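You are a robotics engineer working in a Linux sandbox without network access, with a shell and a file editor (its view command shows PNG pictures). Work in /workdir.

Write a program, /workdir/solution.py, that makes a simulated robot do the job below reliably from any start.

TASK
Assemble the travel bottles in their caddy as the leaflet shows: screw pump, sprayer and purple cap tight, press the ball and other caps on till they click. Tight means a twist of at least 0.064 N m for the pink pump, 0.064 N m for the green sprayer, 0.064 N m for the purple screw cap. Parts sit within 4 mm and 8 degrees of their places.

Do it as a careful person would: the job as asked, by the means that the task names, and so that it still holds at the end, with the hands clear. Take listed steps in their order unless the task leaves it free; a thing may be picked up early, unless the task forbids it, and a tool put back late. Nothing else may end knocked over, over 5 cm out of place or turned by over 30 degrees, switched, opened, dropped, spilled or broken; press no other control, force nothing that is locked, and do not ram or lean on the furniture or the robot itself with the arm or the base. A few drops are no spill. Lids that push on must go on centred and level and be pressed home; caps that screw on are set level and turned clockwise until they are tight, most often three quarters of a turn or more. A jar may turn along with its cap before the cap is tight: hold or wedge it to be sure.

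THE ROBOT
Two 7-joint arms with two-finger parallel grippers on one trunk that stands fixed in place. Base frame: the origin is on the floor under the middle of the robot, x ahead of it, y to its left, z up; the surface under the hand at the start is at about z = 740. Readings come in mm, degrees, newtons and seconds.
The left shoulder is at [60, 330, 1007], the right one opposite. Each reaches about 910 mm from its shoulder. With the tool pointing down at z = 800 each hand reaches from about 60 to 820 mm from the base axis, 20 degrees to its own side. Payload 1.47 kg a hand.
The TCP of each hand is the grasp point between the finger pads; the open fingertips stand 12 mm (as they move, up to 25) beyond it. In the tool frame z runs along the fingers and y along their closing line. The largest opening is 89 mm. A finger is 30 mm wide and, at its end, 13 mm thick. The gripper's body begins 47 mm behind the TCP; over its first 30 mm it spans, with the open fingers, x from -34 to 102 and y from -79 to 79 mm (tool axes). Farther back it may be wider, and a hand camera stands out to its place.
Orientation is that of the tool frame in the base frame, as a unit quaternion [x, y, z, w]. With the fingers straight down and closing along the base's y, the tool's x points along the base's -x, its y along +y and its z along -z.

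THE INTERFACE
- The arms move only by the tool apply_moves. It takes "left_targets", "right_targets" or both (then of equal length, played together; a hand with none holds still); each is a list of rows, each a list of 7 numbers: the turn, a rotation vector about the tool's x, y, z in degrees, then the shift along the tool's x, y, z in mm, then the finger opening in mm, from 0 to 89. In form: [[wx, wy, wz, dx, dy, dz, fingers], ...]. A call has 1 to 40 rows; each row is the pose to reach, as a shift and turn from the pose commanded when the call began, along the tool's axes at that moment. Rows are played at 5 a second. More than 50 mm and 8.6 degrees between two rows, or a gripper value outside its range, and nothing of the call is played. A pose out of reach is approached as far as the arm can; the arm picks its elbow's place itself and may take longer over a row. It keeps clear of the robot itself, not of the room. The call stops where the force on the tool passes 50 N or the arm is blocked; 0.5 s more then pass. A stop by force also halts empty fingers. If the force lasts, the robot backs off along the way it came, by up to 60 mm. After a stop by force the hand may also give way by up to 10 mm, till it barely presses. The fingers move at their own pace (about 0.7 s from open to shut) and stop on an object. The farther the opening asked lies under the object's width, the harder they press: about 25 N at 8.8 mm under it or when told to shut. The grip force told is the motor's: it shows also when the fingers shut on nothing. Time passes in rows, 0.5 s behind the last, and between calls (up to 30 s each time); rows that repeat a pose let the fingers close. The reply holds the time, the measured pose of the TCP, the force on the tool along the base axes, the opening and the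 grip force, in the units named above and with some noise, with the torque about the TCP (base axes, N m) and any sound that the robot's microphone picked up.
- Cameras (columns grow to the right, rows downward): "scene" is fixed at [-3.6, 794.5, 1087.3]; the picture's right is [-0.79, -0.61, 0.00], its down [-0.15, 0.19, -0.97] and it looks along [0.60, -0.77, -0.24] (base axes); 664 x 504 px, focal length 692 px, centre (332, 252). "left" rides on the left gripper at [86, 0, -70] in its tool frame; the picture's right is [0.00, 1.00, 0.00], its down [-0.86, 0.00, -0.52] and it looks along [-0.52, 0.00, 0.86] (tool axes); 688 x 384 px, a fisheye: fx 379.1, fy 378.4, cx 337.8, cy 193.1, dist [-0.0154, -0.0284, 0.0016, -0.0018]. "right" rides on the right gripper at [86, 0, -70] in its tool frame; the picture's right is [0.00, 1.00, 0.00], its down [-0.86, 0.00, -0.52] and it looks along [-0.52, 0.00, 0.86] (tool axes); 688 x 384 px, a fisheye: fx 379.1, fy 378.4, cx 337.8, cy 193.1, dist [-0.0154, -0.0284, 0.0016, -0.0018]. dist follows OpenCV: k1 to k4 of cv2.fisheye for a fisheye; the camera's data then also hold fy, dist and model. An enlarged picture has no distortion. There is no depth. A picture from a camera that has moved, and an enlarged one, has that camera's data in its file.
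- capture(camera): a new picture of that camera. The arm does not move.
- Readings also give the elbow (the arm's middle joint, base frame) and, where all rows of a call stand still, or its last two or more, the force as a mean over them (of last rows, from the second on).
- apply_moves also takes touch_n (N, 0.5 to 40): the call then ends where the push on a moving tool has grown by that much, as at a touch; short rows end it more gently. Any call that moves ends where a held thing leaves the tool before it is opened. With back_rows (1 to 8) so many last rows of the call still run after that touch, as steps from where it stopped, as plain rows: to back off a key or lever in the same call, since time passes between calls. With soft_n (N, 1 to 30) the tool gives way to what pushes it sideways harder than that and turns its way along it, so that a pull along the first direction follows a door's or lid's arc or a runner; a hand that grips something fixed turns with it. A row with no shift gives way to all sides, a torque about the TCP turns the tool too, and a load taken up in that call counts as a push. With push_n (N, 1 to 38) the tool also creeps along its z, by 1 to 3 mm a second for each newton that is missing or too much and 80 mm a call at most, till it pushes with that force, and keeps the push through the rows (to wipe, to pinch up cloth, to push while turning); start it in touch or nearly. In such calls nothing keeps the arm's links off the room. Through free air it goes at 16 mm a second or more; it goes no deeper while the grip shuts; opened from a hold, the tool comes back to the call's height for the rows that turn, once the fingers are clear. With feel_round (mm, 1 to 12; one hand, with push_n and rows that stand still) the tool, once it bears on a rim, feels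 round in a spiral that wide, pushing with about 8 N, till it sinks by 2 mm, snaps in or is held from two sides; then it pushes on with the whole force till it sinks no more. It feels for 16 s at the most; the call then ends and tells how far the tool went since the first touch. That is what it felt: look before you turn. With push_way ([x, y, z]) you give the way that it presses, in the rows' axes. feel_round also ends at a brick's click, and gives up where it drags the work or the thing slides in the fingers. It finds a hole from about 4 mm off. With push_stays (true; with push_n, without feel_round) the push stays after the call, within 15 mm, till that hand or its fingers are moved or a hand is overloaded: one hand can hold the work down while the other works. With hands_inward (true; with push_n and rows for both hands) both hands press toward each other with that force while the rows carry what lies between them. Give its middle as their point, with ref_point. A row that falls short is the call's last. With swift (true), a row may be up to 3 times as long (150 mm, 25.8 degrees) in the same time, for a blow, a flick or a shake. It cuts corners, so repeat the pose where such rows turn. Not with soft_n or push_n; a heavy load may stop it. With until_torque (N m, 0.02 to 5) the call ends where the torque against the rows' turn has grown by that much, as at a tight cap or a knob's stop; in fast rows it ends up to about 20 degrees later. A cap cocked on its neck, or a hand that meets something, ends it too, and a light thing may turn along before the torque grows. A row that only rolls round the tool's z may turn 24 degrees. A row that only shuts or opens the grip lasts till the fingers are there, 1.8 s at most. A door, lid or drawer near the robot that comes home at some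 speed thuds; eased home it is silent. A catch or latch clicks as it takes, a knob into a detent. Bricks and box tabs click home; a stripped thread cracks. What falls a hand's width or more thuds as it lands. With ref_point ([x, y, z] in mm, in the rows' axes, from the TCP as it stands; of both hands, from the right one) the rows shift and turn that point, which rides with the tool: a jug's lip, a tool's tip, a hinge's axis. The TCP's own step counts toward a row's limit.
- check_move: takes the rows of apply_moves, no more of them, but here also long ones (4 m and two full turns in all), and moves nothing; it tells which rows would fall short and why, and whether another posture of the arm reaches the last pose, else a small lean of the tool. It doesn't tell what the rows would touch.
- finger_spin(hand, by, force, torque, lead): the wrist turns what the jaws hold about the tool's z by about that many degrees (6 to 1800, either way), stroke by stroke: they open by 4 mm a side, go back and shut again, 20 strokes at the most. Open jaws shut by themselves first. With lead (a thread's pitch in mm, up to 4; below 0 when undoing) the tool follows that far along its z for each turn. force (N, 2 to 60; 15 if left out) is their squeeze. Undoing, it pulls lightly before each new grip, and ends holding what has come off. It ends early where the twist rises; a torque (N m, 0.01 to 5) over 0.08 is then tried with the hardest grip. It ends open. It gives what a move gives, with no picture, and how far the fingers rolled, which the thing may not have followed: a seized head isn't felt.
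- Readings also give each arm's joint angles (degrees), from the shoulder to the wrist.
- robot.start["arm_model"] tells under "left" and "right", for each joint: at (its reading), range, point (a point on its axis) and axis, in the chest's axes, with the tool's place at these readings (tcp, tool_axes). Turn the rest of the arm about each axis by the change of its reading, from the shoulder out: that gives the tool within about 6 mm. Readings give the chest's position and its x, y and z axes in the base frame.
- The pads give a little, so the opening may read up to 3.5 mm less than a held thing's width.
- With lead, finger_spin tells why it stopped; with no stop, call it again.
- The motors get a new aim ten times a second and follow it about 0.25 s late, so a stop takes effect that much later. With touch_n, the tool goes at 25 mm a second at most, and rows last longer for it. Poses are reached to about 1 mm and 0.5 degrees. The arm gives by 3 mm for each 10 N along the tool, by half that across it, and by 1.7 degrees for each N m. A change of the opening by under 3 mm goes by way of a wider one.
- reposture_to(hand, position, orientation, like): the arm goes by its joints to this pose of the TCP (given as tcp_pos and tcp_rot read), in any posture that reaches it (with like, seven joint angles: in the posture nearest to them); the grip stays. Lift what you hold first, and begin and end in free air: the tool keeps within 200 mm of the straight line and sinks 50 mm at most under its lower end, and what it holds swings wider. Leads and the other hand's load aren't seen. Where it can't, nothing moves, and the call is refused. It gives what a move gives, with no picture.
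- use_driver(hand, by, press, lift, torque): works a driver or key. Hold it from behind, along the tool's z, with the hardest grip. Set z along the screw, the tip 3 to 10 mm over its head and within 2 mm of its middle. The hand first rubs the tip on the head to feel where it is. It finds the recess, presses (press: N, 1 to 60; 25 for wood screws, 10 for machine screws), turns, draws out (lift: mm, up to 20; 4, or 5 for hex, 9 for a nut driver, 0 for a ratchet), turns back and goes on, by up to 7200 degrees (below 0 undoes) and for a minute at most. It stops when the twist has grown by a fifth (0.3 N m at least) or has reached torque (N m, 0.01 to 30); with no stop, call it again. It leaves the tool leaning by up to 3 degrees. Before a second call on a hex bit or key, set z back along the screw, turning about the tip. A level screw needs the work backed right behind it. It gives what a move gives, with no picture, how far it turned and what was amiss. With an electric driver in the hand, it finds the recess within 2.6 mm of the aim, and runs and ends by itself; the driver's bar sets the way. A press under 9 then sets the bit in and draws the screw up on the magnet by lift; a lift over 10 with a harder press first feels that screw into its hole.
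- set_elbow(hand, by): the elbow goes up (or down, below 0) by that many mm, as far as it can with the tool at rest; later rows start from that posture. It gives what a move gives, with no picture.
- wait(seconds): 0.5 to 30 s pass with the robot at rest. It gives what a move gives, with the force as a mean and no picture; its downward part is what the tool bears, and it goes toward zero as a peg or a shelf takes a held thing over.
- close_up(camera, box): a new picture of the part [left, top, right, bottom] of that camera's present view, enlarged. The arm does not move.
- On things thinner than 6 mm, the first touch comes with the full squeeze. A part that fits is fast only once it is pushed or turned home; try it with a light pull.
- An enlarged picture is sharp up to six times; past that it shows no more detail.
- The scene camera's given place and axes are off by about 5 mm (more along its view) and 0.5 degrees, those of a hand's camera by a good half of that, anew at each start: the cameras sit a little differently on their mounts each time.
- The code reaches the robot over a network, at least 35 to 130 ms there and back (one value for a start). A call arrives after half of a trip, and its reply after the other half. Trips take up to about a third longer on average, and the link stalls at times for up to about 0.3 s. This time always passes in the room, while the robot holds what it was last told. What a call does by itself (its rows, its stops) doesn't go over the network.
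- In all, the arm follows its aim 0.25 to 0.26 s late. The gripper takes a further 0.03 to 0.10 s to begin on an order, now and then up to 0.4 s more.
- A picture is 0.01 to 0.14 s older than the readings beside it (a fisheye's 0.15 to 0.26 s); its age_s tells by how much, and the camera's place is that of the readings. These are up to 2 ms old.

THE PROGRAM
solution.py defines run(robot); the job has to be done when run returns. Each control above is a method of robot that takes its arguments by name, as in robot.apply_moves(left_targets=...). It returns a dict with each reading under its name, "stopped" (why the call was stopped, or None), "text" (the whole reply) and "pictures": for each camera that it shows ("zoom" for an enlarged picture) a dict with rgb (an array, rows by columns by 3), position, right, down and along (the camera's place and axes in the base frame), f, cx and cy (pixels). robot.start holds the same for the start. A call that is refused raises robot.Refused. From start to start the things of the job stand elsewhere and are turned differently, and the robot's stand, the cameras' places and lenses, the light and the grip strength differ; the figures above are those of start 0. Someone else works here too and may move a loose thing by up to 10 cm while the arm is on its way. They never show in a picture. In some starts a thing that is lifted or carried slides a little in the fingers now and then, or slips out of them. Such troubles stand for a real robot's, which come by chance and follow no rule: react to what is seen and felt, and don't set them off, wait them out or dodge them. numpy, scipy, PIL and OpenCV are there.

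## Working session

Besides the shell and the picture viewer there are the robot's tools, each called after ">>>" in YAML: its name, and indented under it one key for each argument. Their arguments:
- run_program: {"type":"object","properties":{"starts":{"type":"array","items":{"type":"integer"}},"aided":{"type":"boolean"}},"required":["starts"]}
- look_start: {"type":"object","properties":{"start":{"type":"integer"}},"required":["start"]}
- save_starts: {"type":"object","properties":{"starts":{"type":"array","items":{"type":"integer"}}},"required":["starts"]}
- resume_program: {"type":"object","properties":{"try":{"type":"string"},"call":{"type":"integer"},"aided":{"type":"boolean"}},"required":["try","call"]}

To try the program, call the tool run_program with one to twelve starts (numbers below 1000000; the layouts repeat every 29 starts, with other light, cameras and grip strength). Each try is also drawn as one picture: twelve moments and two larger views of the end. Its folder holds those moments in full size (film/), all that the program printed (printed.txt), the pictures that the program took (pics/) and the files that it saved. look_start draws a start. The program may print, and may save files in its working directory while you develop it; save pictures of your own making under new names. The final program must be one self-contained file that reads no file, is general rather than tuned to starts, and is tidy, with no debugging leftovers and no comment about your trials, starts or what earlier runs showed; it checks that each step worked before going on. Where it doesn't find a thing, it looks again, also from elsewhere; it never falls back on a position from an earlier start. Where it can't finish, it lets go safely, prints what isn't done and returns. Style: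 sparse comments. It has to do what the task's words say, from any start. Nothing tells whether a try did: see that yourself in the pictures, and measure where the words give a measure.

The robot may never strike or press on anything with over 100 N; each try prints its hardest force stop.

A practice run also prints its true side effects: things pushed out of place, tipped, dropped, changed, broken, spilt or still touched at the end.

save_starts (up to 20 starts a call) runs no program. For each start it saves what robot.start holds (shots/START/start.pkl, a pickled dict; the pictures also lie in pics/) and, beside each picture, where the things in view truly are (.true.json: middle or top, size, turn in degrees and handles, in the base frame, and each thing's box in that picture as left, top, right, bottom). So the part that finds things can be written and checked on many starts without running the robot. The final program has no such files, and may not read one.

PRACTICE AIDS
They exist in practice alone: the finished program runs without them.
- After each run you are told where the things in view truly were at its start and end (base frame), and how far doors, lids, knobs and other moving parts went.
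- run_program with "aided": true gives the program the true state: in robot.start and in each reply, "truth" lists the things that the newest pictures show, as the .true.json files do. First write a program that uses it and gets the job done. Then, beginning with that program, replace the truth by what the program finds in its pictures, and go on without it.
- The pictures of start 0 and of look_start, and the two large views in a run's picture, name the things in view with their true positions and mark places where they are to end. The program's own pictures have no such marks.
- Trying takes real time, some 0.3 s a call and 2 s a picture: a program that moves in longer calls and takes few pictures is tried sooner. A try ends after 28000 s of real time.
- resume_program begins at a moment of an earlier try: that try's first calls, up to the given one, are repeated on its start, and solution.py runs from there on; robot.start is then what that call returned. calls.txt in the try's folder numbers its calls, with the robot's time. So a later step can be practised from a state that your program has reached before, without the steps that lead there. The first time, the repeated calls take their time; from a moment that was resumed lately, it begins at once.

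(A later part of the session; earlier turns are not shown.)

```bash
cd /workdir/dev; cat p2_shapes.py p3_view.py
```

```text
def within(points, low, high):
    x, y, z = np.moveaxis(points, -1, 0)
    return (x > low[0]) & (x < high[0]) & (y > low[1]) & (y < high[1]) & (z > low[2]) & (z < high[2])


class Solid:
    """A convex piece of a thing. 'dark' and 'light' are flat marks, such as a mouth; no colour means not looked for."""

    def __init__(self, colour, corners):
        self.colour, self.corners = colour, np.array(corners, float)
        self.planes = np.unique(ConvexHull(self.corners).equations.round(4), axis=0)
        self.low, self.high = self.corners.min(0), self.corners.max(0)

    def gap(self, points, far):
        """Distance of points from the piece, up to far; negative inside."""
        gaps = np.full(points.shape[:-1], far, np.float32)
        near = within(points, self.low - far, self.high + far)
        gaps[near] = np.minimum((points[near] @ self.planes[:, :3].T + self.planes[:, 3]).max(-1), far)
        return gaps

    def hit(self, eye, rays):
        rate = rays @ self.planes[:, :3].T + 1e-12
        t = -(self.planes[:, :3] @ eye + self.planes[:, 3]) / rate
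        enter, leave = np.where(rate < 0, t, 0.0).max(-1), np.where(rate > 0, t, np.inf).min(-1)
        return np.where(enter < leave, enter, np.inf)

    def outline(self, eye, spacing):
        """Points of the silhouette as seen from eye, and their outward normals."""
        d = self.corners - eye
        along = unit(unit(d).mean(0))
        a = unit(cross(along, np.array([0.31, 0.83, 0.46])))
        flat = d @ np.array([a, cross(along, a)]).T / np.maximum(d @ along, 1.0)[:, None]
        order = cv2.convexHull(flat.astype(np.float32), returnPoints=False)[:, 0]
        start, edge = d[order], d[np.roll(order, -1)] - d[order]
        normal = cross(edge, start)
        length = np.linalg.norm(normal, axis=1) / np.linalg.norm(start, axis=1)
        normal = unit(normal) * np.sign(-normal @ along)[:, None]
        ends = np.cumsum(length)
        count = int(ends[-1] / spacing) + 4
        s = (np.arange(count) + 0.5) * ends[-1] / count
        k = np.searchsorted(ends, s)
        return eye + start[k] + edge[k] * (1 - (ends[k] - s) / length[k])[:, None], normal[k]


def round_solid(colour, *rings, at=(0.0, 0.0)):
    circle = heading(np.arange(0.0, 360.0, 15.0)) * 1.005
    return Solid(colour, np.concatenate([circle * r + [*at, z] for z, r in rings]))


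def disc(colour, z, r, at=(0.0, 0.0)):
    return round_solid(colour, (z - 0.05, r), (z + 0.05, r), at=at)


def box(colour, xs, ys, zs):
    return Solid(colour, [(x, y, z) for x in xs for y in ys for z in zs])


def rounded_rectangle(half_x, half_y, radius, z):
    directions = heading(np.arange(11.25, 360.0, 22.5))
    return np.sign(directions) * [half_x - radius, half_y - radius, 0] + directions * radius + z * UP


class Thing:
    """A rigid thing; p and R place its own frame, whose z is up when it stands as it should."""

    def __init__(self, name, solids, spacing=2.5):
        self.name, self.solids, self.spacing = name, solids, spacing
        self.body = [s for s in solids if s.colour not in ('dark', 'light')]
        self.corners = np.concatenate([s.corners for s in self.body])
        self.middle = (self.corners.min(0) + self.corners.max(0)) / 2
        self.size = np.linalg.norm(self.corners - self.middle, axis=1).max()
        self.p, self.R = None, np.eye(3)

    @property
    def axis(self):
        return self.R[:, 2]

    @property
    def centre(self):
        return self.point(self.middle)

    def point(self, local):
        return self.p + np.asarray(local, float) @ self.R.T

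    def local(self, points):
        return (points - self.p) @ self.R

    def at(self, p, R):
        twin = copy.copy(self)
        twin.p, twin.R = np.array(p, float), R
        return twin

    def gap(self, points, far=20.0):
        corners = self.point(self.corners)
        gaps = np.full(points.shape[:-1], far, np.float32)
        near = within(points, corners.min(0) - far, corners.max(0) + far)
        if near.any():
            local = self.local(points[near])
            gaps[near] = np.min([s.gap(local, far) for s in self.body], 0)
        return gaps

    def hit(self, eye, points):
        """For the ray to each point: where it meets the thing (1 is at the point), and the colour there."""
        rays = points - eye
        if np.linalg.norm(cross(unit(rays), self.centre - eye), axis=-1).min(initial=np.inf) > self.size:
            return np.full(len(points), np.inf), np.full(len(points), -1)
        t = np.array([s.hit(self.local(eye), rays @ self.R) for s in self.body])
        return t.min(0), np.array([LAYERS.index(s.colour) if s.colour else -1 for s in self.body])[t.argmin(0)]

    def hides(self, eye, points):
        return self.hit(eye, points)[0] < 0.99

    def outline(self, view, others=()):
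        """The edges that show in a view: points, outward normals and the colour inside."""
        eye = self.local(view.eye)
        solids = [s for s in self.solids if s.colour]
        pieces = [s.outline(eye, self.spacing) for s in solids]
        points, normals = (np.concatenate(column) for column in zip(*pieces))
        colours = np.repeat([LAYERS.index(s.colour) for s in solids], [len(p) for p, _ in pieces])
        rays = points + 0.8 * normals - eye
        shown = np.ones(len(points), bool)
        for solid in (s for s in self.body if s.colour):
            t = solid.hit(eye, rays)
            shown &= np.where(colours == LAYERS.index(solid.colour), np.isinf(t), t > 1 - 2.5 / np.linalg.norm(eye))
        points, normals = self.point(points), normals @ self.R.T
        shown &= view.clear(points)
        points, normals, colours = points[shown], normals[shown], colours[shown]
        nearest, backdrop = np.full(len(points), np.inf), np.full(len(points), -1)
        for other in others:
            t, colour = other.hit(view.eye, points + 0.8 * normals)
            nearest, backdrop = np.minimum(t, nearest), np.where(t < nearest, colour, backdrop)
        shown = (nearest > 0.99) & (backdrop != colours)
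        return points[shown], normals[shown], colours[shown]


class View:
    """One picture of a hand camera."""

    def __init__(self, arm, picture):
        self.arm, self.rgb = arm, picture['rgb']
        self.given_eye = np.array(picture['position'])
        self.given_axes = np.array([picture[k] for k in ('right', 'down', 'along')])
        self.p, self.R = arm.pose()
        self.focal = np.array([picture['f'], picture.get('fy', picture['f'])])
        self.centre = np.array([picture['cx'], picture['cy']])
        self.dist = np.array(picture['dist'], float) if picture.get('model') == 'fisheye' else None
        self.layers = {}
        self.place()
        self.mask = np.zeros(self.rgb.shape[:2], np.uint8)
        self.mask[4:-4, 4:-4] = 255
        self.cover(finger_boxes(arm.reading('width')))

    def cover(self, pieces):
        """Leaves out what lies behind convex pieces, given by their corners in the tool frame."""
        for corners in pieces:
            uv = self.project(self.p + corners @ self.R.T).clip(-5000, 5000).astype(np.int32)
            cv2.fillConvexPoly(self.mask, cv2.convexHull(uv), 0)

    def place(self):
        self.eye = self.given_eye + self.R @ self.arm.mount[:3]
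        self.axes = self.given_axes @ turn(self.R @ self.arm.mount[3:]).T

    def project(self, points):
        d = np.asarray(points - self.eye, np.float32).reshape(-1, 3)
        x, y, z = self.axes.astype(np.float32) @ d.T
        if self.dist is None:
            scale = 1 / np.maximum(z, 1e-3)
        else:
            r = np.sqrt(x * x + y * y + 1e-9)
            t = np.minimum(np.arctan2(r, z), 1.25)
            (k1, k2, k3, k4), s = self.dist.tolist(), t * t
            scale = t * (1 + s * (k1 + s * (k2 + s * (k3 + s * k4)))) / r
        (fx, fy), (cx, cy) = self.focal.tolist(), self.centre.tolist()
        return np.stack([x * scale * fx + cx, y * scale * fy + cy], -1).reshape(*np.shape(points)[:-1], 2)

    def ground(self, pixels, z):
        q = (np.asarray(pixels, float) - self.centre) / self.focal
        if self.dist is not None:
            q = cv2.fisheye.undistortPoints(q.reshape(-1, 1, 2), np.eye(3), self.dist).reshape(q.shape)
        d = np.concatenate([q, np.ones_like(q[..., :1])], -1) @ self.axes
        return self.eye + d * (z - self.eye[2]) / np.minimum(d[..., 2:], -1e-3)

    def pixel_size(self, point):
        return np.linalg.norm(point - self.eye) / self.focal[0]

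    def sample(self, image, points):
        uv = self.project(points).reshape(-1, 2)
        padded = np.resize(uv, (len(uv) // 512 + 1, 512, 2))
        values = cv2.remap(image, padded, None, cv2.INTER_LINEAR, borderMode=cv2.BORDER_REPLICATE)
        return values.ravel()[:len(uv)].reshape(points.shape[:-1])

    def clear(self, points):
        return self.sample(self.mask, points) > 250

    def logs(self):
        return np.log(cv2.GaussianBlur(self.rgb.astype(np.float32), (0, 0), 0.7) + 8.0)

    def layer(self, colour):
        """Each pixel's share of a colour, or its darkness or lightness, from 0 to 255."""
        if colour not in self.layers:
            logs = self.logs()
            if colour in ('dark', 'light'):
                share = (logs.mean(-1) - 2.6) / 3.0
                share = share if colour == 'light' else 1 - share
            else:
                chroma = logs[..., ::2] - logs[..., 1:2] - self.arm.cast.astype(np.float32)
                own = np.array(CHROMA[colour], np.float32)
                rivals = [np.array(c, np.float32) for name, c in CHROMA.items()
                          if name not in (colour, 'lilac') and {name, colour} != {'lilac', 'purple'}]
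                share = 2 * np.min([(chroma - c) @ ((own - c) / np.sum((own - c) ** 2)) for c in rivals], 0) - 0.5
            self.layers[colour] = (share.clip(0, 1) * 255).astype(np.uint8)
        return self.layers[colour]

    def share(self, colour, points):
        return self.sample(self.layer(colour), points) / (50.0 if colour in ('dark', 'light') else 255.0)

    def shares(self, colours, points):
        """Like share, with a layer's number for each entry of the first axis."""
        values = np.zeros(points.shape[:-1], np.float32)
        for k in np.unique(colours):
            values[colours == k] = self.share(LAYERS[k], points[colours == k])
        return values


def finger_boxes(opening):
    tip, w = fingertip(opening), opening / 2
    spans = ((16.0, (w - 0.5, w + 15.0), (tip - 42.0, tip + 1.0)), (14.0, (w, w + 36.0), (-48.0, tip - 30.0)))
    return [np.array([(x, side * y, z) for x in (-half, half) for y in ys for z in zs])
            for half, ys, zs in spans for side in (-1, 1)]


def colour_cast(views):
    """The camera's chroma of white, from the blue felt and the table in its pictures."""
    logs = np.concatenate([v.logs()[::3, ::3].reshape(-1, 3) for v in views])
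    logs = logs[(logs[:, 1] > 4.1) & (logs.max(1) < 5.5)]
    edges = np.arange(-0.605, 0.61, 0.01)
    counts = ndimage.gaussian_filter(np.histogram2d(*(logs[:, ::2] - logs[:, 1:2]).T, [edges, edges])[0], 1.0)
    both = (counts * np.roll(counts, (-20, 29), (0, 1)) ** 0.3)[35:59, 63:85]
    felt = np.array(np.unravel_index(both.argmax(), both.shape)) + [-25, 3]
    return felt / 100.0 - CHROMA['felt']


def felt_matches(views, board):
    """Pixel pairs that show the same spot of the felt in two views."""
    grid = board.point(np.stack([*np.mgrid[-300:300, -160:160], np.zeros((600, 320))], -1))
    maps = []
    for view in views:
        light = view.sample(view.logs().mean(-1), grid)
        felt = (ndimage.uniform_filter(view.share('felt', grid), 5) > 0.5) & view.clear(grid)
        maps.append((cv2.GaussianBlur(light, (0, 0), 0.8) - cv2.GaussianBlur(light, (0, 0), 3.0),
                     cv2.erode(felt.astype(np.uint8), np.ones((37, 37)))))
    matches = []
    for i, j in zip(*np.triu_indices(len(views), 1)):
        spots = np.argwhere((maps[i][1] & maps[j][1])[34:-34:16, 34:-34:16]) * 16 + 34
        pairs = []
        for r, c in spots[::len(spots) // 30 + 1]:
            fit = cv2.matchTemplate(maps[j][0][r - 34:r + 35, c - 34:c + 35], maps[i][0][r - 16:r + 17, c - 16:c + 17],
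                                    cv2.TM_CCOEFF_NORMED)
            a, b = np.unravel_index(fit.argmax(), fit.shape)
            if fit[a, b] > 0.45 and 0 < a < 36 and 0 < b < 36:
                shift = [a - 18 + peak(*fit[a - 1:a + 2, b]), b - 18 + peak(*fit[a, b - 1:b + 2]), 0]
                pairs.append((grid[r, c], grid[r, c] + board.R @ shift))
        if pairs:
            pairs = np.array(pairs)
            matches.append((views[i], views[i].project(pairs[:, 0]), views[j], views[j].project(pairs[:, 1])))
    return matches


def peak(before, top, after):
    return (after - before) / np.maximum(2 * (2 * top - before - after), 1e-6)


def calibrate(arms, views, board):
    """Finds how the cameras really sit on the hands, and the height of the felt."""
    matches = felt_matches(views, board)
    height = board.p[2]

    def misses(x):
        for arm, mount in zip(arms, x[:-1].reshape(-1, 6)):
            arm.mount = mount * [1, 1, 1, 0.1, 0.1, 0.1]
        for view in views:
            view.place()
        gaps = [(a.ground(u, height + x[-1]) - b.ground(v, height + x[-1]))[:, :2].ravel() for a, u, b, v in matches]
        return np.concatenate(gaps + [0.1 * x])

    best = least_squares(misses, np.zeros(6 * len(arms) + 1), loss='soft_l1', f_scale=0.3, max_nfev=30).x
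    misses(best)
    board.p[2] = height + best[-1]


def edges(thing, view, reach, others=()):
    """For each edge point of the thing: the offset to the best edge in the picture, and that edge's contrast."""
    points, normals, colours = thing.outline(view, others)
    if not len(points):
        return points, normals, np.zeros(0), np.zeros(0)
    step = reach / 8
    wide = int(np.clip(np.ceil(2.5 * view.pixel_size(thing.centre) / step), 3, 24))
    offsets = (np.arange(-9 - wide, 9 + wide) + 0.5) * step
    sums = np.pad(view.shares(colours, points[:, None] + offsets[:, None] * normals[:, None]), ((0, 0), (1, 0))).cumsum(1)
    contrast = (2 * sums[:, wide:-wide] - sums[:, :-2 * wide] - sums[:, 2 * wide:]) / wide
    k = (contrast * (1 - 0.3 * np.linspace(-1, 1, 19) ** 2))[:, 1:-1].argmax(1) + 1
    before, top, after = (contrast[np.arange(len(k)), k + d] for d in (-1, 0, 1))
    return points, normals, (k - 9 + peak(before, top, after).clip(-1, 1)) * step, top.clip(0, 1)


def fit(thing, views, reaches=(6, 4, 2.5, 1.5), shift=10.0, twist=15.0, others=(), axes=np.eye(3)):
    """Moves the thing onto its edges in the views. shift and twist: how far it may be off, along and about the axes."""
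    loose = np.concatenate([np.broadcast_to(shift, 3), np.radians(np.broadcast_to(twist, 3)), [0.25]])
    moved = np.zeros(7)
    for reach in reaches if views else ():
        centre = thing.centre
        found = [edges(thing, view, reach, others) for view in views]
        points, normals, offset, contrast = (np.concatenate(column) for column in zip(*found))
        noise = np.concatenate([np.full(len(f[0]), 0.3 + v.pixel_size(centre)) for f, v in zip(found, views)])
        rows = np.column_stack([normals @ axes, cross(points - centre, normals) @ axes, np.ones(len(points))])
        step, moved[6] = np.zeros(7), 0.0
        for tolerance in (1.0, 0.5, 0.3):
            weight = (contrast / noise) ** 2 / (1 + ((offset - rows @ step) / (tolerance * reach)) ** 2)
            step = np.linalg.solve((rows.T * weight) @ rows + np.diag(loose ** -2.0),
                                   (rows.T * weight) @ offset - moved / loose ** 2)
        moved += step
        rotation = turn(np.degrees(axes @ step[3:6]))
        thing.p, thing.R = centre + axes @ step[:3] + rotation @ (thing.p - centre), rotation @ thing.R
    return likeness(thing, views, others)


def likeness(thing, views, others=(), reach=1.0):
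    """How well the thing's edges show where it is thought to be, from 0 to 1."""
    contrast = np.concatenate([edges(thing, view, reach, others)[3] for view in views] + [np.zeros(8)])
    return contrast.mean()


def sweep(thing, views, turns, shifts, blur):
    """The best of many placings of the thing: turned to each of turns about its centre, then shifted."""
    centre, tried = thing.centre, []
    for R in turns:
        twin = thing.at(centre - R @ thing.middle, R)
        twin.spacing = thing.spacing * 2.5
        total, count = np.zeros(len(shifts)), 8
        for view in views:
            points, normals, colours = twin.outline(view)
            probes = points[:, None, None] + shifts[:, None] + np.array([[-blur], [blur]]) * normals[:, None, None]
            values = view.shares(colours, probes)
            total, count = total + (values[..., 0] - values[..., 1]).clip(-0.3, 1).sum(0), count + len(points)
        tried.append((total.max() / count, thing.at(twin.p + shifts[total.argmax()], R)))
    return max(tried, key=lambda pair: pair[0])[1]


def lattice(half, step, heights=(0.0,)):
    line = np.arange(-half, half + 0.1, step)
    return np.array([(x, y, z) for x in line for y in line for z in heights])
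```

```bash
cd /workdir/dev; cat p4_things.py p6_plan.py
```

```text
class Part(Thing):
    """A round part. Its origin is the middle of its lower end (for a pump, of its collar).

    grip: the stretch of its axis that the fingers may hold; spread: their opening as they come and leave.
    entry, rest, home: its heights over the cup's floor where it begins to fit, sits loosely, and is fast."""

    def __init__(self, name, kind, colour, solids, radius, grip, heights, cup=None, screws=False):
        super().__init__(name, solids)
        self.kind, self.colour, self.cup, self.screws = kind, colour, cup or colour, screws
        self.radius, self.grip, self.spread = radius, grip, round(2 * radius + 10)
        self.entry, self.rest, self.home = heights
        self.tried, self.shelved, self.missed, self.handles = [], [], [], []
        self.handled = self.engaged = False
        rings = [solid.corners.reshape(-1, 24, 3)[:, ::3] for solid in self.body]
        self.skin = np.concatenate([np.linspace(a, b, int((b - a)[0, 2] / 8) + 2)
                                    for solid in rings for a, b in zip(solid, solid[1:])]).reshape(-1, 3)
        self.middle = np.mean(grip) * UP
        self.size = np.linalg.norm(self.corners - self.middle, axis=1).max()

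    def variants(self):
        """The part as it is held to be put on, then as it may be held in tight places, only to be moved."""
        twins = [self]
        for margin in (10, 5):
            for radius, grip in [(self.radius, self.grip)] * (margin < 10) + self.handles:
                twins.append(self.at(self.p, self.R))
                twins[-1].radius, twins[-1].grip, twins[-1].spread = radius, grip, round(2 * radius + margin)
        return twins


def make_bottle(colour):
    solids = [round_solid(colour, (0, 16.5), (0.5, 17), (59, 17), (62, 14)), round_solid(colour, (62, 8.5), (76, 8.5)),
              disc('dark', 76, 6)]
    return Part(f'{colour} bottle', 'bottle', colour, solids, 17.0, (2.0, 59.0), (24.0, 0.0, 0.0))


def make_pump(name, colour, head):
    solids = [round_solid(colour, (0, 12.5), (17.5, 12.5)), round_solid('white', (-50.5, 1.6), (-8, 1.6)),
              round_solid('white', (-9, 1.6), (-5.5, 3.4), (0, 3.4)), round_solid('white', (17.5, 9.6), (24.5, 9.6)),
              round_solid('white', (head[0], 6.2), (head[1], 6.2))]
    pump = Part(name, 'pump', colour, solids, 12.5, (0.0, 17.5), (76.0, 69.5, 64.3), screws=True)
    pump.handles = [(6.2, head), (1.6, (-50.0, -10.0))]
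    return pump


def make_cap(name, colour, height, screws=False):
    solids = [round_solid(colour, (0, 12.5), (height - 1.5, 12.5), (height, 11.0)), disc('dark', 0, 10.0)]
    heights = (86.0, 70.0, 64.3) if screws else (88.8, 82.5, 81.8)
    return Part(name, 'cap', colour, solids, 12.5, (0.0, height - 1.5), heights, screws=screws)


def make_ball():
    solids = [round_solid('white', (7, 7.5), (15, 7.5), (18, 5.5)), round_solid('white', (0, 5.8), (7, 5.8))]
    return Part('roller ball', 'ball', 'white', solids, 7.5, (8.7, 14.3), (76.0, 71.0, 69.0), cup='purple')


def make_steps():
    """The parts, in the steps of the leaflet."""
    return [[make_bottle(colour) for colour in CUPS],
            [make_pump('pink pump', 'pink', (29.5, 39.5)), make_pump('green sprayer', 'green', (24.5, 37.5))],
            [make_ball()], [make_cap('purple screw cap', 'purple', 31.0, screws=True)],
            [make_cap('green cap', 'green', 26.0), make_cap('pink cap', 'pink', 28.0)]]


def make_caddy():
    solids = [box('white', (-92, 92), (-28, 28), (0, 4))]
    for colour, x in CUPS.items():
        solids += [round_solid('white', (4, 21), (28, 21), at=(x, 0)), box(colour, (x - 14, x + 14), (-26, -23), (4, 15)),
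                   disc('light', 28, 21, at=(x, 0)), disc('dark', 28, 18, at=(x, 0))]
    caddy = Thing('caddy', solids, 3.5)
    caddy.radius, caddy.spread = 21.0, 52
    return caddy


def make_board():
    return Thing('board', [box('felt', (-277.0, 277.0), (-137.0, 137.0), (-0.2, 0.0))], 12.0)


def make_rack():
    return Thing('rack', [box('white', (-95.5, 95.5), (-28, 28), (0, 4)), box('wood', (-30, 88), (-20, 20), (60, 64)),
                          box('wood', (-30, -25), (-20, 20), (4, 60)), box('wood', (83, 88), (-20, 20), (4, 60)),
                          round_solid('wood', (4, 10), (18, 10), at=HOLDER[:2])], 4.0)


def make_leaflet():
    return Thing('leaflet', [Solid('white', [(x, y, z) for y in (-210, 210) for x, z in ((0, 0), (96, 265), (192, 0))])], 12.0)


def make_basket():
    return Thing('basket', [Solid('white', np.concatenate([rounded_rectangle(150, 120, 25, 0),
                                                           rounded_rectangle(155, 125, 30, 90)])),
                            round_solid(None, (80, 95), (120, 80), (148, 40), at=(22, 8))], 12.0)


def make_shirt():
    return Thing('shirt', [box('lilac', (-172, 172), (-138, 138), (0, 39))], 12.0)


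def upright(axis):
    """Axes of a round part whose own axis points the given way."""
    return turn(swing(UP, unit(axis) + [1e-6, 0, 0]))


def joined(things):
    """Several things as one, in the frame of the first."""
    first = things[0]
    solids = [Solid(s.colour, first.local(t.point(s.corners))) for t in things for s in t.solids]
    return Thing(first.name, solids, first.spacing).at(first.p, first.R)


def shell(xs, ys, zs, step):
    """Points on the faces of a box."""
    lines = [np.linspace(a, b, int(np.ceil(abs(b - a) / step)) + 1) for a, b in (xs, ys, zs)]
    grid = np.stack(np.meshgrid(*lines, indexing='ij'), -1)
    inner = np.zeros(grid.shape[:3], bool)
    inner[1:-1, 1:-1, 1:-1] = True
    return grid[~inner]


@functools.cache
def hand_points(opening, closing=0.0):
    """The surface of the closing fingers, the gripper, its camera and the room the wrist may take, in the tool frame."""
    tip, w = fingertip(opening), opening / 2
    wedge = shell((-15, 15), (0, 1), (0, 54), 7.5)
    wedge = np.concatenate([wedge, (wedge * [1, 0.5, 1])[(wedge[:, 1] > 0) & ((abs(wedge[:, 0]) == 15) | (wedge[:, 2] == 0))]])
    x, share, depth = wedge.T
    wedge = np.column_stack([x, w - closing / 2 + share * (13.0 + closing / 2 + 0.41 * depth), tip - depth])
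    finger = np.concatenate([wedge, shell((-15, 15), (w + 8, w + 35), (tip - 70, tip - 54), 15),
                             shell((-8, 8), (w + 20, w + 36), (-85, -42), 16),
                             shell((-12.5, 12.5), [w - closing / 2] * 2, (tip, tip), 2.5)])
    wrist = [r * heading(np.arange(0.0, 360.0, 10.0)) + z * UP
             for z, r in ((-180, 70), (-195, 100), (-205, 125), (-230, 135), (-260, 135), (-290, 135))]
    return np.concatenate([finger, finger * [1, -1, 1], shell((-34, 34), (-50, 50), (-160, -47), 23),
                           shell((-55, -34), (-30, 30), (-118, -70), 16), shell((45, 102), (-15, 15), (-83, -57), 15), *wrist])


class Holds:
    """Ways for a part to lie between the pads: its place and axes in the tool frame, and a cost."""

    def __init__(self, p, R, cost):
        self.p, self.R, self.cost = np.array(p), np.array(R), np.array(cost)

    @classmethod
    def present(cls, arm):
        """The hold that an arm has, with some play for a grip that came out a little deep."""
        return cls([arm.load.p + 2.0 * UP], [arm.load.R], [0.0])

    @classmethod
    def of(cls, part):
        tip, half = fingertip(2 * part.radius), (part.grip[1] - part.grip[0]) / 2
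        step = max(2.5, half / 6)
        pad = shell((-15, 15), (part.radius, part.radius), (tip - 39, tip), 4.0)
        found = []
        for slant in SLANTS:
            R = turn([0.0, slant, 0.0]) @ DOWN_TOOL
            across, along = np.mgrid[-4:5, -8:9].reshape(2, -1, 1) * step
            middles = tip * UP + across * R[:, 0] + along * R[:, 2]
            x, _, z = np.moveaxis(middles[:, None] + np.arange(0.5 - half, half)[:, None] * R[:, 2], -1, 0)
            bite = np.minimum(np.minimum(15.0 - abs(x), tip - z), z - tip + 37.0)
            length, bite = (bite > 1).sum(1), bite.max(1)
            origins = middles - R[:, 2] * np.mean(part.grip)
            fits = (length >= min(11, 1.2 * half)) & (bite >= np.clip(0.42 * part.radius, 2.4, 4.5))
            fits &= origins[:, 2] + (part.corners @ R[2]).min() > -42
            fits[fits] = part.at(np.zeros(3), R).gap(pad - origins[fits, None], 1.0).min(1, initial=1.0) > -0.5
            costs = 1.5 * (1 - np.minimum(length / min(2 * half, 22), 1)) + np.maximum(9 - bite, 0) / 6
            costs += abs(across[:, 0]) / 12 * abs(np.cos(np.radians(slant))) ** 4 + 0.4 * (slant != 0)
            costs -= 6.0 * (part.kind == 'ball')  # its places are all tight
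            found += [(p, R, cost) for p, cost in zip(origins[fits], costs[fits])]
        return cls(*zip(*found))


def strain(arm, p, R):
    """A cost for tool poses that lean or come near the arm's limits."""
    lean = angle(R[:, :, 2], -UP)
    stretch, wrist = arm.stretch(p, R), abs(arm.wrist(p, R))
    spare = np.minimum(np.minimum(ARM_REACH - stretch, stretch - 200.0), p[:, 0] - 250.0 * R[:, 0, 2] - 160.0)
    cost = (lean / 45) ** 2 + np.maximum(50 - spare, 0) / 40 + (wrist / 140) ** 4
    return np.where((lean > 60) | (spare < 5) | (wrist > 160), np.inf, cost)


class Stances:
    """The tool poses with which an arm has a part at a given place: one for each hold and each turn about its axis."""

    def __init__(self, scene, arm, part, holds, things, lift):
        self.scene, self.arm, self.part, self.things, self.lift = scene, arm, part, things, lift
        self.points = hand_points(part.spread, part.spread - 2 * part.radius)
        lying = abs(part.axis[2]) < 0.94
        level = unit(cross(UP, part.axis if lying else heading(arm.outward(part.p))))
        level = unit(level - (level @ part.axis) * part.axis)
        frames = np.column_stack([cross(level, part.axis), level, part.axis]) @ yawed(np.arange(0, 360, 7.5 if lying else 15))
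        self.R = frames[None] @ holds.R.swapaxes(1, 2)[:, None]
        self.p = part.p - np.einsum('hsij,hj->hsi', self.R, holds.p)
        self.way = unit(UP - self.R[..., 2:, 1] * self.R[..., 1])
        hull = self.points[ConvexHull(self.points).vertices]
        lowest = self.p[..., 2] + (self.R[..., 2, :] @ hull.T).min(-1)
        open_ = (self.R[..., 2, 2] < -0.5) & (lowest > scene.floor(part.centre) + 1.4)
        self.cost = np.full(open_.shape, np.inf)
        if open_.any():
            p, R = self.p[open_], self.R[open_]
            self.cost[open_] = np.maximum(strain(arm, p, R), strain(arm, p + lift * self.way[open_], R))
        self.checked = np.zeros(len(self.cost), bool)

    def check(self, hold):
        """Adds the cost of tight places on the way in."""
        for offset in (0.0, 0.3, 0.6, 1.0):
            left = np.isfinite(self.cost[hold])
            if self.checked[hold] or not left.any():
                break
            p = self.p[hold, left] + offset * self.lift * self.way[hold, left]
            room = self.scene.room(self.points, p, self.R[hold, left], self.things, 7.0)
            self.cost[hold, left] += np.where(room < 0.0, np.inf, (7.0 - room) / (6.0 if offset else 3.0) + 5.0 * (room < 1.3))
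        self.checked[hold] = True

    def pose(self, hold, spin=None):
        k = hold, self.cost[hold].argmin() if spin is None else spin
        return self.p[k], self.R[k], self.way[k] * self.lift

    def reached(self, hold, spin=None):
        """Asks the robot whether it reaches a pose; if not, strikes off all that are like it."""
        p, R, back = self.pose(hold, spin)
        self.arm.job.make_room(self.arm)
        over = self.arm.drawn_in(np.array([*p[:2], max(self.arm.aim_p[2], p[2] + 80)]), R)
        if self.arm.can_follow(self.arm.path([(over, R), (p + back, R), (p, R)])):
            return True
        self.shun(R, np.inf)
        return False

    def shun(self, R, cost):
        self.cost[alike(self.R, R, 18.0)] += cost


def cheapest(holds, chains, limit=np.inf, confirm=True):
    """The best hold and chain of stances; a chain is all that one arm has to do with one hold."""
    while chains:
        totals = np.array([holds.cost + sum(s.cost.min(1) for s in chain) for chain in chains])
        k, hold = np.unravel_index(totals.argmin(), totals.shape)
        if not totals[k, hold] < limit:
            return None
        unchecked = [s for s in chains[k] if not s.checked[hold]]
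        if unchecked:
            unchecked[0].check(hold)
        elif not confirm or all(s.reached(hold) for s in chains[k]):
            return totals[k, hold], hold, chains[k]
    return None
```

```bash
cd /workdir/dev; cat p5_scene.py
```

```text
def votes(views, colour, points):
    """The share of the views that see a colour at each point."""
    seen = [view.clear(points) for view in views]
    return sum(view.share(colour, points) * s for view, s in zip(views, seen)) / (sum(seen) + 0.5)


def best_views(views, point, others, count=5):
    usable = [v for v in views if v.clear(point + lattice(20, 20)).mean() > 0.7
              and not any(t.hides(v.eye, point[None] + 8 * UP)[0] for t in others)]
    return sorted(usable, key=lambda v: v.pixel_size(point))[:count]


def yawed(angles):
    return turn(np.multiply.outer(np.asarray(angles, float), UP))


def tipped(tilt, step, span=360.0):
    return [upright(np.cos(np.radians(tilt)) * UP + np.sin(np.radians(tilt)) * h)
            for h in heading(np.arange(0.0, span, step))]


FLAT = dict(shift=(20.0, 20.0, 0.01), twist=(0.01, 0.01, 10.0))


class Scene:
    """Where everything is; a thing that is in a hand or not yet found has no place."""

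    def __init__(self):
        self.board, self.rack, self.caddy = make_board(), make_rack(), make_caddy()
        self.leaflet, self.basket, self.shirt = make_leaflet(), make_basket(), make_shirt()
        self.steps = make_steps()
        self.parts = sum(self.steps, [])
        self.mounted, self.whites = [], None

    @property
    def table(self):
        return self.board.p[2] - 8.0

    @property
    def wall(self):
        """The y of the wall and window beyond the table's left end."""
        return 550.0 if self.board.p is None else self.board.p[1] + 650.0

    def furniture(self):
        return [t for t in (self.leaflet, self.basket, self.shirt, self.rack) if t.p is not None]

    def things(self, *without):
        names = [t.name for t in without]
        return [t for t in (*self.furniture(), self.caddy, *self.parts) if t.p is not None and t.name not in names]

    def loose(self):
        return [part for part in self.parts if part not in self.mounted]

    def stack(self, cup):
        return [part for part in self.mounted if part.cup == cup]

    def foot(self, cup):
        stack = self.stack(cup)
        return stack[0].p if stack else self.caddy.point([CUPS[cup], 0.0, 4.0])

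    def seat(self, part):
        return part.at(self.foot(part.cup) + part.rest * UP, np.eye(3))

    def headroom(self, part):
        """How far over its seat a part is clear of what it goes on."""
        below = max(t.point(t.corners)[:, 2].max() for t in (self.caddy, *self.stack(part.cup)))
        return max(35.0, below + 16.0 - self.seat(part).p[2] - part.corners[:, 2].min())

    def inset(self, points):
        """How far points lie inside the board's edge."""
        x, y, _ = np.moveaxis(abs(self.board.local(points)), -1, 0)
        return np.minimum(280.0 - x, 140.0 - y)

    def floor(self, points):
        return self.table + 8.0 * (self.inset(points) > -1.0)

    def room(self, points, p, R, things, far=16.0):
        """For each tool pose, how near the points that ride with the tool come to anything."""
        if not len(p):
            return np.zeros(0)
        world = (p[:, None] + points @ R.swapaxes(1, 2)).astype(np.float32)
        low, high = world.min((0, 1)) - far, world.max((0, 1)) + far
        gaps = np.minimum(2.0 * (world[..., 2] - self.floor(world)) - 1.5, far)
        for thing in things:
            if (thing.centre + thing.size > low).all() and (thing.centre - thing.size < high).all():
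                gaps = np.minimum(gaps, thing.gap(world, far))
        return gaps.min(1)

    def field(self, step, height):
        """A grid over the board and its surroundings."""
        return self.board.point(np.stack(np.broadcast_arrays(*np.ogrid[-420:420:step, -260:290:step], height), -1))

    def find_board(self, views):
        grid = np.stack(np.broadcast_arrays(*np.ogrid[150:900:5, -550:600:5], TABLE + 8.0), -1)
        felt = ndimage.binary_opening(votes(views, 'felt', grid) > 0.4, iterations=2)
        labels, count = ndimage.label(ndimage.binary_dilation(felt, iterations=4))
        if not count:
            raise Trouble('the board is not in sight')
        spots = grid[felt & (labels == np.bincount(labels[felt]).argmax())][:, :2]
        centre, (a, b), slant = cv2.minAreaRect(spots.astype(np.float32))
        yaw = (slant if a > b else slant + 90.0) % 180.0 - 180.0
        self.board.p, self.board.R = np.array([*centre, TABLE + 8.0]), yawed(yaw)
        fit(self.board, views, (30, 15, 8, 4), **FLAT)

    def find_furniture(self, views):
        fit(self.board, views, (8, 4), **FLAT)
        for thing, offset, yaw in ((self.leaflet, (235, 20, -8), 0), (self.basket, (90, 475, -8), 0),
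                                   (self.shirt, (40, -495, -8), 0)):
            thing.p, thing.R = self.board.p + offset, yawed(yaw)
            found = sweep(thing, views, yawed(np.arange(-20, 21, 5)), lattice(80, 10), 8.0)
            fit(found, views, (12, 8, 4), **FLAT)
            thing.p, thing.R = found.p, found.R
        self.rack.p, self.rack.R = self.board.point([160, 85, 0]), self.board.R

    def find_rack(self, views):
        near, tried = best_views(views, self.rack.centre, []), []
        for span, step, slant in ((24, 4, 8), (104, 8, 32)):
            found = sweep(self.rack, near, yawed(np.arange(-slant, slant + 1, step)) @ self.rack.R, lattice(span, step), 3.0)
            tried.append((fit(found, near, (5, 3, 2), **FLAT), found))
            if tried[0][0] > 0.35:
                break
        found = max(tried, key=lambda pair: pair[0])[1]
        self.rack.p, self.rack.R = found.p, found.R

    def outside(self, points, things, margin):
        return np.min([t.gap(points, margin + 1) for t in things], 0) > margin

    def find_caddy(self, views):
        grid = self.field(4, 9.0)
        free = self.outside(grid - 7 * UP, self.furniture(), 0.0)
        probes = [(x, y, 'white') for x in (-86, -30, 30, 86) for y in (-21, 21)]
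        probes += [(x + dx, -25, colour) for colour, x in CUPS.items() for dx in (-7, 7)]
        maps = {c: ndimage.maximum_filter(votes(views, c, grid) * free, 2) for c in ('white', *CUPS)}
        turns = yawed(np.arange(0, 360, 4))
        scores = np.array([sum(np.roll(maps[c], -np.round((R @ [x, y, 0])[:2] / 4).astype(int), (0, 1))
                               for x, y, c in probes) for R in turns])
        k, *cell = np.unravel_index(scores.argmax(), scores.shape)
        self.shift_caddy(grid[tuple(cell)] - 9 * UP, self.board.R @ turns[k])
        near = best_views(views, self.caddy.centre, self.furniture(), 6)
        whole = joined([self.caddy, *self.mounted])
        whole = sweep(whole, near, yawed([-3, 0, 3]) @ whole.R, lattice(8, 2), 1.5)
        self.shift_caddy(whole.p, whole.R)
        self.check_caddy(near)
        for bottle in self.steps[0]:
            if self.stack(bottle.cup) == [bottle] and likeness(bottle, near, self.things(bottle), 2.0) < 0.2:
                self.mounted.remove(bottle)

    def shift_caddy(self, p, R):
        for part in self.mounted:
            part.p = p + R @ self.caddy.local(part.p)
        self.caddy.p, self.caddy.R = p, R

    def check_caddy(self, views, cup=None, doubtful=()):
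        """Fits the caddy with all that it holds, then the bottle in one cup."""
        carried = [part for part in self.mounted if part not in doubtful]
        whole = joined([self.caddy, *carried])
        if fit(whole, views, others=[*doubtful, *self.things(self.caddy, *self.mounted)], **FLAT) < 0.25:
            raise Trouble('the caddy is not where it was')
        self.shift_caddy(whole.p, whole.R)
        parts = [part for part in carried if part.cup == cup]
        if parts:
            stack = joined(parts)
            if fit(stack, views, (2.5, 1.5, 1), (2, 2, 0.01), 0.01, [*doubtful, *self.things(*parts)]) < 0.25:
                raise Trouble(f'the {parts[0].name} is not in its cup')
            shift = stack.p - parts[0].p
            for part in self.stack(cup):
                part.p = part.p + shift

    def sits(self, part, foot):
        offset = part.p - foot
        return np.hypot(*offset[:2]) < 4 and angle(part.axis, UP) < 8 and part.home - 4 < offset[2] < part.rest + 3.5

    def check_mounted(self, views, part):
        """Fits a part that has been put on; returns how high it sits over the cup's floor."""
        self.check_caddy(views, part.cup, [part])
        foot = self.caddy.point([CUPS[part.cup], 0.0, 4.0]) if part.kind == 'bottle' else self.foot(part.cup)
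        twin = part.at(part.p, np.eye(3))
        if fit(twin, views, (7, 5, 3, 1.5), (0.3, 0.3, 8), 2, self.things(part)) < 0.2 or not self.sits(twin, foot):
            if not part.engaged:
                self.mounted.remove(part)
            raise Trouble(f'the {part.name} does not sit right')
        if part.kind != 'bottle':
            part.p = np.array([*foot[:2], twin.p[2]])
        return twin.p[2] - foot[2]

    def in_holder(self, part):
        return part.kind == 'ball' and np.linalg.norm(part.p - self.rack.point(HOLDER)) < 6

    def check_loose(self, views, part):
        """Fits a part that stands or lies about; one view only tells how it has moved over the table."""
        others, expected = self.things(part), part.centre
        if self.in_holder(part):
            whole = joined([self.rack, part])
            fit(whole, views, (4, 2.5, 1.5), (3, 3, 0.01), (0.01, 0.01, 0.3), self.things(part, self.rack))
            part.p = whole.point(HOLDER)
            there = likeness(part, views, [self.rack.at(whole.p, whole.R)], 1.5) > 0.17
        elif len(views) == 1:
            there = fit(part, views, (4, 2.5, 1.5), (4, 4, 0.01), (0.01, 0.01, 3), others) > 0.25
        else:
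            there = fit(part, views, others=others) > 0.3
            self.settle(views, part)
        if not there:
            part.missed.append(expected)
            raise Trouble(f'the {part.name} is not where it was')

    def settle(self, views, part):
        """Tells the ends of a cap or the ball apart, and sets a part square."""
        others, twins = self.things(part), [part]
        if part.kind == 'cap':
            ends = part.point([[0.0, 0.0, 0.0], [0.0, 0.0, part.corners[:, 2].max()]])
            doubt = 1.2 if part.axis[2] > 0.7 else 0.5 * part.handled
            if self.hollow(views, part, ends[1], part.axis) - self.hollow(views, part, ends[0], -part.axis) > doubt:
                part.p, part.R = ends[1], upright(-part.axis)
        if part.kind == 'ball':
            twins.append(part.at(part.point(22.0 * UP), upright(-part.axis)))
            fit(twins[1], views, others=others)
        best = max(twins, key=lambda twin: (0.8 + 0.2 * self.square(views, twin)) * likeness(twin, views, others))
        part.p, part.R = best.p, best.R

    def square(self, views, part):
        """Stands or lays a part flat on the surface, if the views allow it."""
        lying = part.kind != 'bottle' and abs(part.axis[2]) < 0.4
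        if part.kind == 'pump' or not lying and part.axis[2] < 0.9:
            return False
        R = upright(part.axis * [1, 1, 0] if lying else UP)
        twin = part.at(part.centre - R @ part.middle, R)
        twin.p[2] = self.floor(twin.centre) + lying * part.radius
        others, sunk = self.things(part), abs(twin.centre[2] - part.centre[2])
        score = fit(twin, views, (2.5, 1.5), (5, 5, 0.3), (0.01, 0.01, 10), others)
        if sunk > 4 or angle(twin.axis, part.axis) > 6 and score < 0.9 * likeness(part, views, others):
            return False
        part.p, part.R = twin.p, twin.R
        return True

    def hollow(self, views, part, end, normal):
        """Evidence from enlarged views that an end of a cap is open: its top shows as a plain disc, or glares."""
        grid = lattice(13, 0.25).reshape(105, 105, 3)
        points, evidence = end + grid @ part.R.T, 0.0
        probes = points[20:-20:8, 20:-20:8].reshape(-1, 3)
        for view in views:
            hidden = np.any([~view.clear(probes), *(t.hides(view.eye, probes) for t in self.things(part))], 0)
            if view.dist is None and unit(view.eye - end) @ normal > 0.3 and hidden.mean() < 0.15:
                patch = np.dstack([view.sample(channel, points) for channel in cv2.split(view.logs())])
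                slopes = np.array(np.gradient(cv2.GaussianBlur(patch, (0, 0), 1.4)[::2, ::2], 0.5, axis=(0, 1)))
                slope = np.sqrt((slopes ** 2).sum((0, 3)))
                least = min(np.percentile(slope[np.linalg.norm(grid[::2, ::2] - shift, axis=-1) < 10], 80)
                            for shift in lattice(2.5, 0.5))
                glare = np.mean(patch.min(-1)[np.linalg.norm(grid, axis=-1) < 9] > np.log(190.0))
                evidence += -1.0 if glare > 0.12 else np.clip((least - 0.145) / 0.04, -1, 1)
        return evidence

    def spots(self, views, colour):
        """Places where the views agree on a colour, outside all that is known."""
        grid = np.array([self.field(5, height) for height in ((2.0, 10.0) if colour == 'white' else (4.0, 15.0, 40.0))])
        agreed = votes(views, colour, grid) * self.outside(grid, self.things(), 2.0)
        if colour == 'white':  # much else is white: only a small blob counts, and not what was there at first
            if self.whites is None:
                self.whites = ndimage.maximum_filter(agreed, (1, 3, 3))
            agreed *= self.outside(grid[0], self.things(), 3.0)
            agreed -= np.maximum(ndimage.percentile_filter(agreed, 75, (1, 9, 9)), 0.7 * self.whites)
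        agreed = ndimage.gaussian_filter(agreed, (0, 1, 1)).max(0)
        agreed *= (agreed == ndimage.maximum_filter(agreed, 3)) & self.outside(grid[1], self.furniture(), 5.0)
        spots = []
        while agreed.max() > 0.3 and len(spots) < 6:
            p = grid[0][np.unravel_index(agreed.argmax(), agreed.shape)]
            agreed[np.linalg.norm(grid[0] - p, axis=-1) < 20] = 0
            spots.append(np.array([*p[:2], self.floor(p)]))
        return spots

    def guesses(self, part, spot, views):
        """The part, fitted to the views in each of the ways it may rest near the spot."""
        radius = part.radius
        ways = {'bottle': [([np.eye(3)], 30.5), (tipped(88, 30), radius + 2), (tipped(45, 45), 36.0)],
                'pump': [(tipped(95, 20), radius), (tipped(120, 20), radius + 4)],
                'cap': [([np.eye(3)], 14.0), (tipped(90, 30), radius)],
                'ball': [([np.eye(3)], 11.0), (tipped(90, 30), radius)]}[part.kind]
        found = []
        for turns, height in ways:
            start = part.at(spot + height * UP - part.middle, np.eye(3))
            twin = sweep(start, views[:4], turns, lattice(radius, radius / 3, (-3.0, 3.0)), 2.5)
            found.append((fit(twin, views, (7, 4, 2.5)), twin))
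        return found

    def find_parts(self, views, wanted):
        for part in wanted:
            part.p = None
        for colour in dict.fromkeys(part.colour for part in wanted):
            spots = self.spots(views, colour)
            for part in (part for part in wanted if part.colour == colour):
                self.find_part(views, part, spots)

    def find_part(self, views, part, spots):
        """Takes the best fit near one of the spots; a place where a close look found nothing counts for less."""
        known, tried = self.things(), []
        for spot in spots if part.kind != 'ball' or part.handled or part.missed else ():
            near = best_views(views, spot + 10 * UP, self.furniture())
            if near and self.outside(spot + 12 * UP, known, -4.0):
                tried += self.guesses(part, spot, near)
        tried = [(score, twin) for score, twin in tried if self.outside(twin.centre, known, 4.0)
                 and twin.point(twin.corners)[:, 2].min() > self.table - 5]
        if part.handled:
            twin = self.seat(part)
            tried.append((fit(twin, best_views(views, twin.centre, []), (7, 4, 2.5), others=known), twin))
        if part.kind == 'ball':
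            tried.append((0.3, part.at(self.rack.point(HOLDER), np.eye(3))))
        tried = [(score * 0.6 ** sum(np.linalg.norm(twin.centre - p) < 12 for p in part.missed), twin)
                 for score, twin in tried if score > 0.2]
        if tried:
            twin = max(tried, key=lambda pair: pair[0])[1]
            part.p, part.R = twin.p, twin.R
            if not self.in_holder(part):
                near = best_views(views, part.centre, self.furniture(), 8)
                fit(part, near, (3, 2, 1.5), others=[*self.mounted])
                self.settle(near, part)

    def shelves(self, part, arms):
        """Ways for a part to come down on the freest spots of the board."""
        grid = self.field(20, 0.0).reshape(-1, 3)
        grid = grid[self.inset(grid) > 40]
        room = np.min([t.gap(grid + 10 * UP, 100.0) for t in self.things(part)], 0)
        score = room - np.max([np.linalg.norm((grid - arm.shoulder)[:, :2], axis=1) for arm in arms], 0).clip(520) / 4
        for spot in part.shelved:
            score[np.linalg.norm(grid - spot, axis=1) < 60] -= 40
        places = []
        for _ in range(3):
            spot = grid[score.argmax()]
            score[np.linalg.norm(grid - spot, axis=1) < 70] = -np.inf
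            places += [part.at(spot, np.eye(3))] * (part.kind != 'pump')
            height = part.radius + 4.0 * (part.kind != 'ball')
            places += [part.at(spot + height * UP - R @ part.middle, R) for R in tipped(90, 45)]
        return places
```

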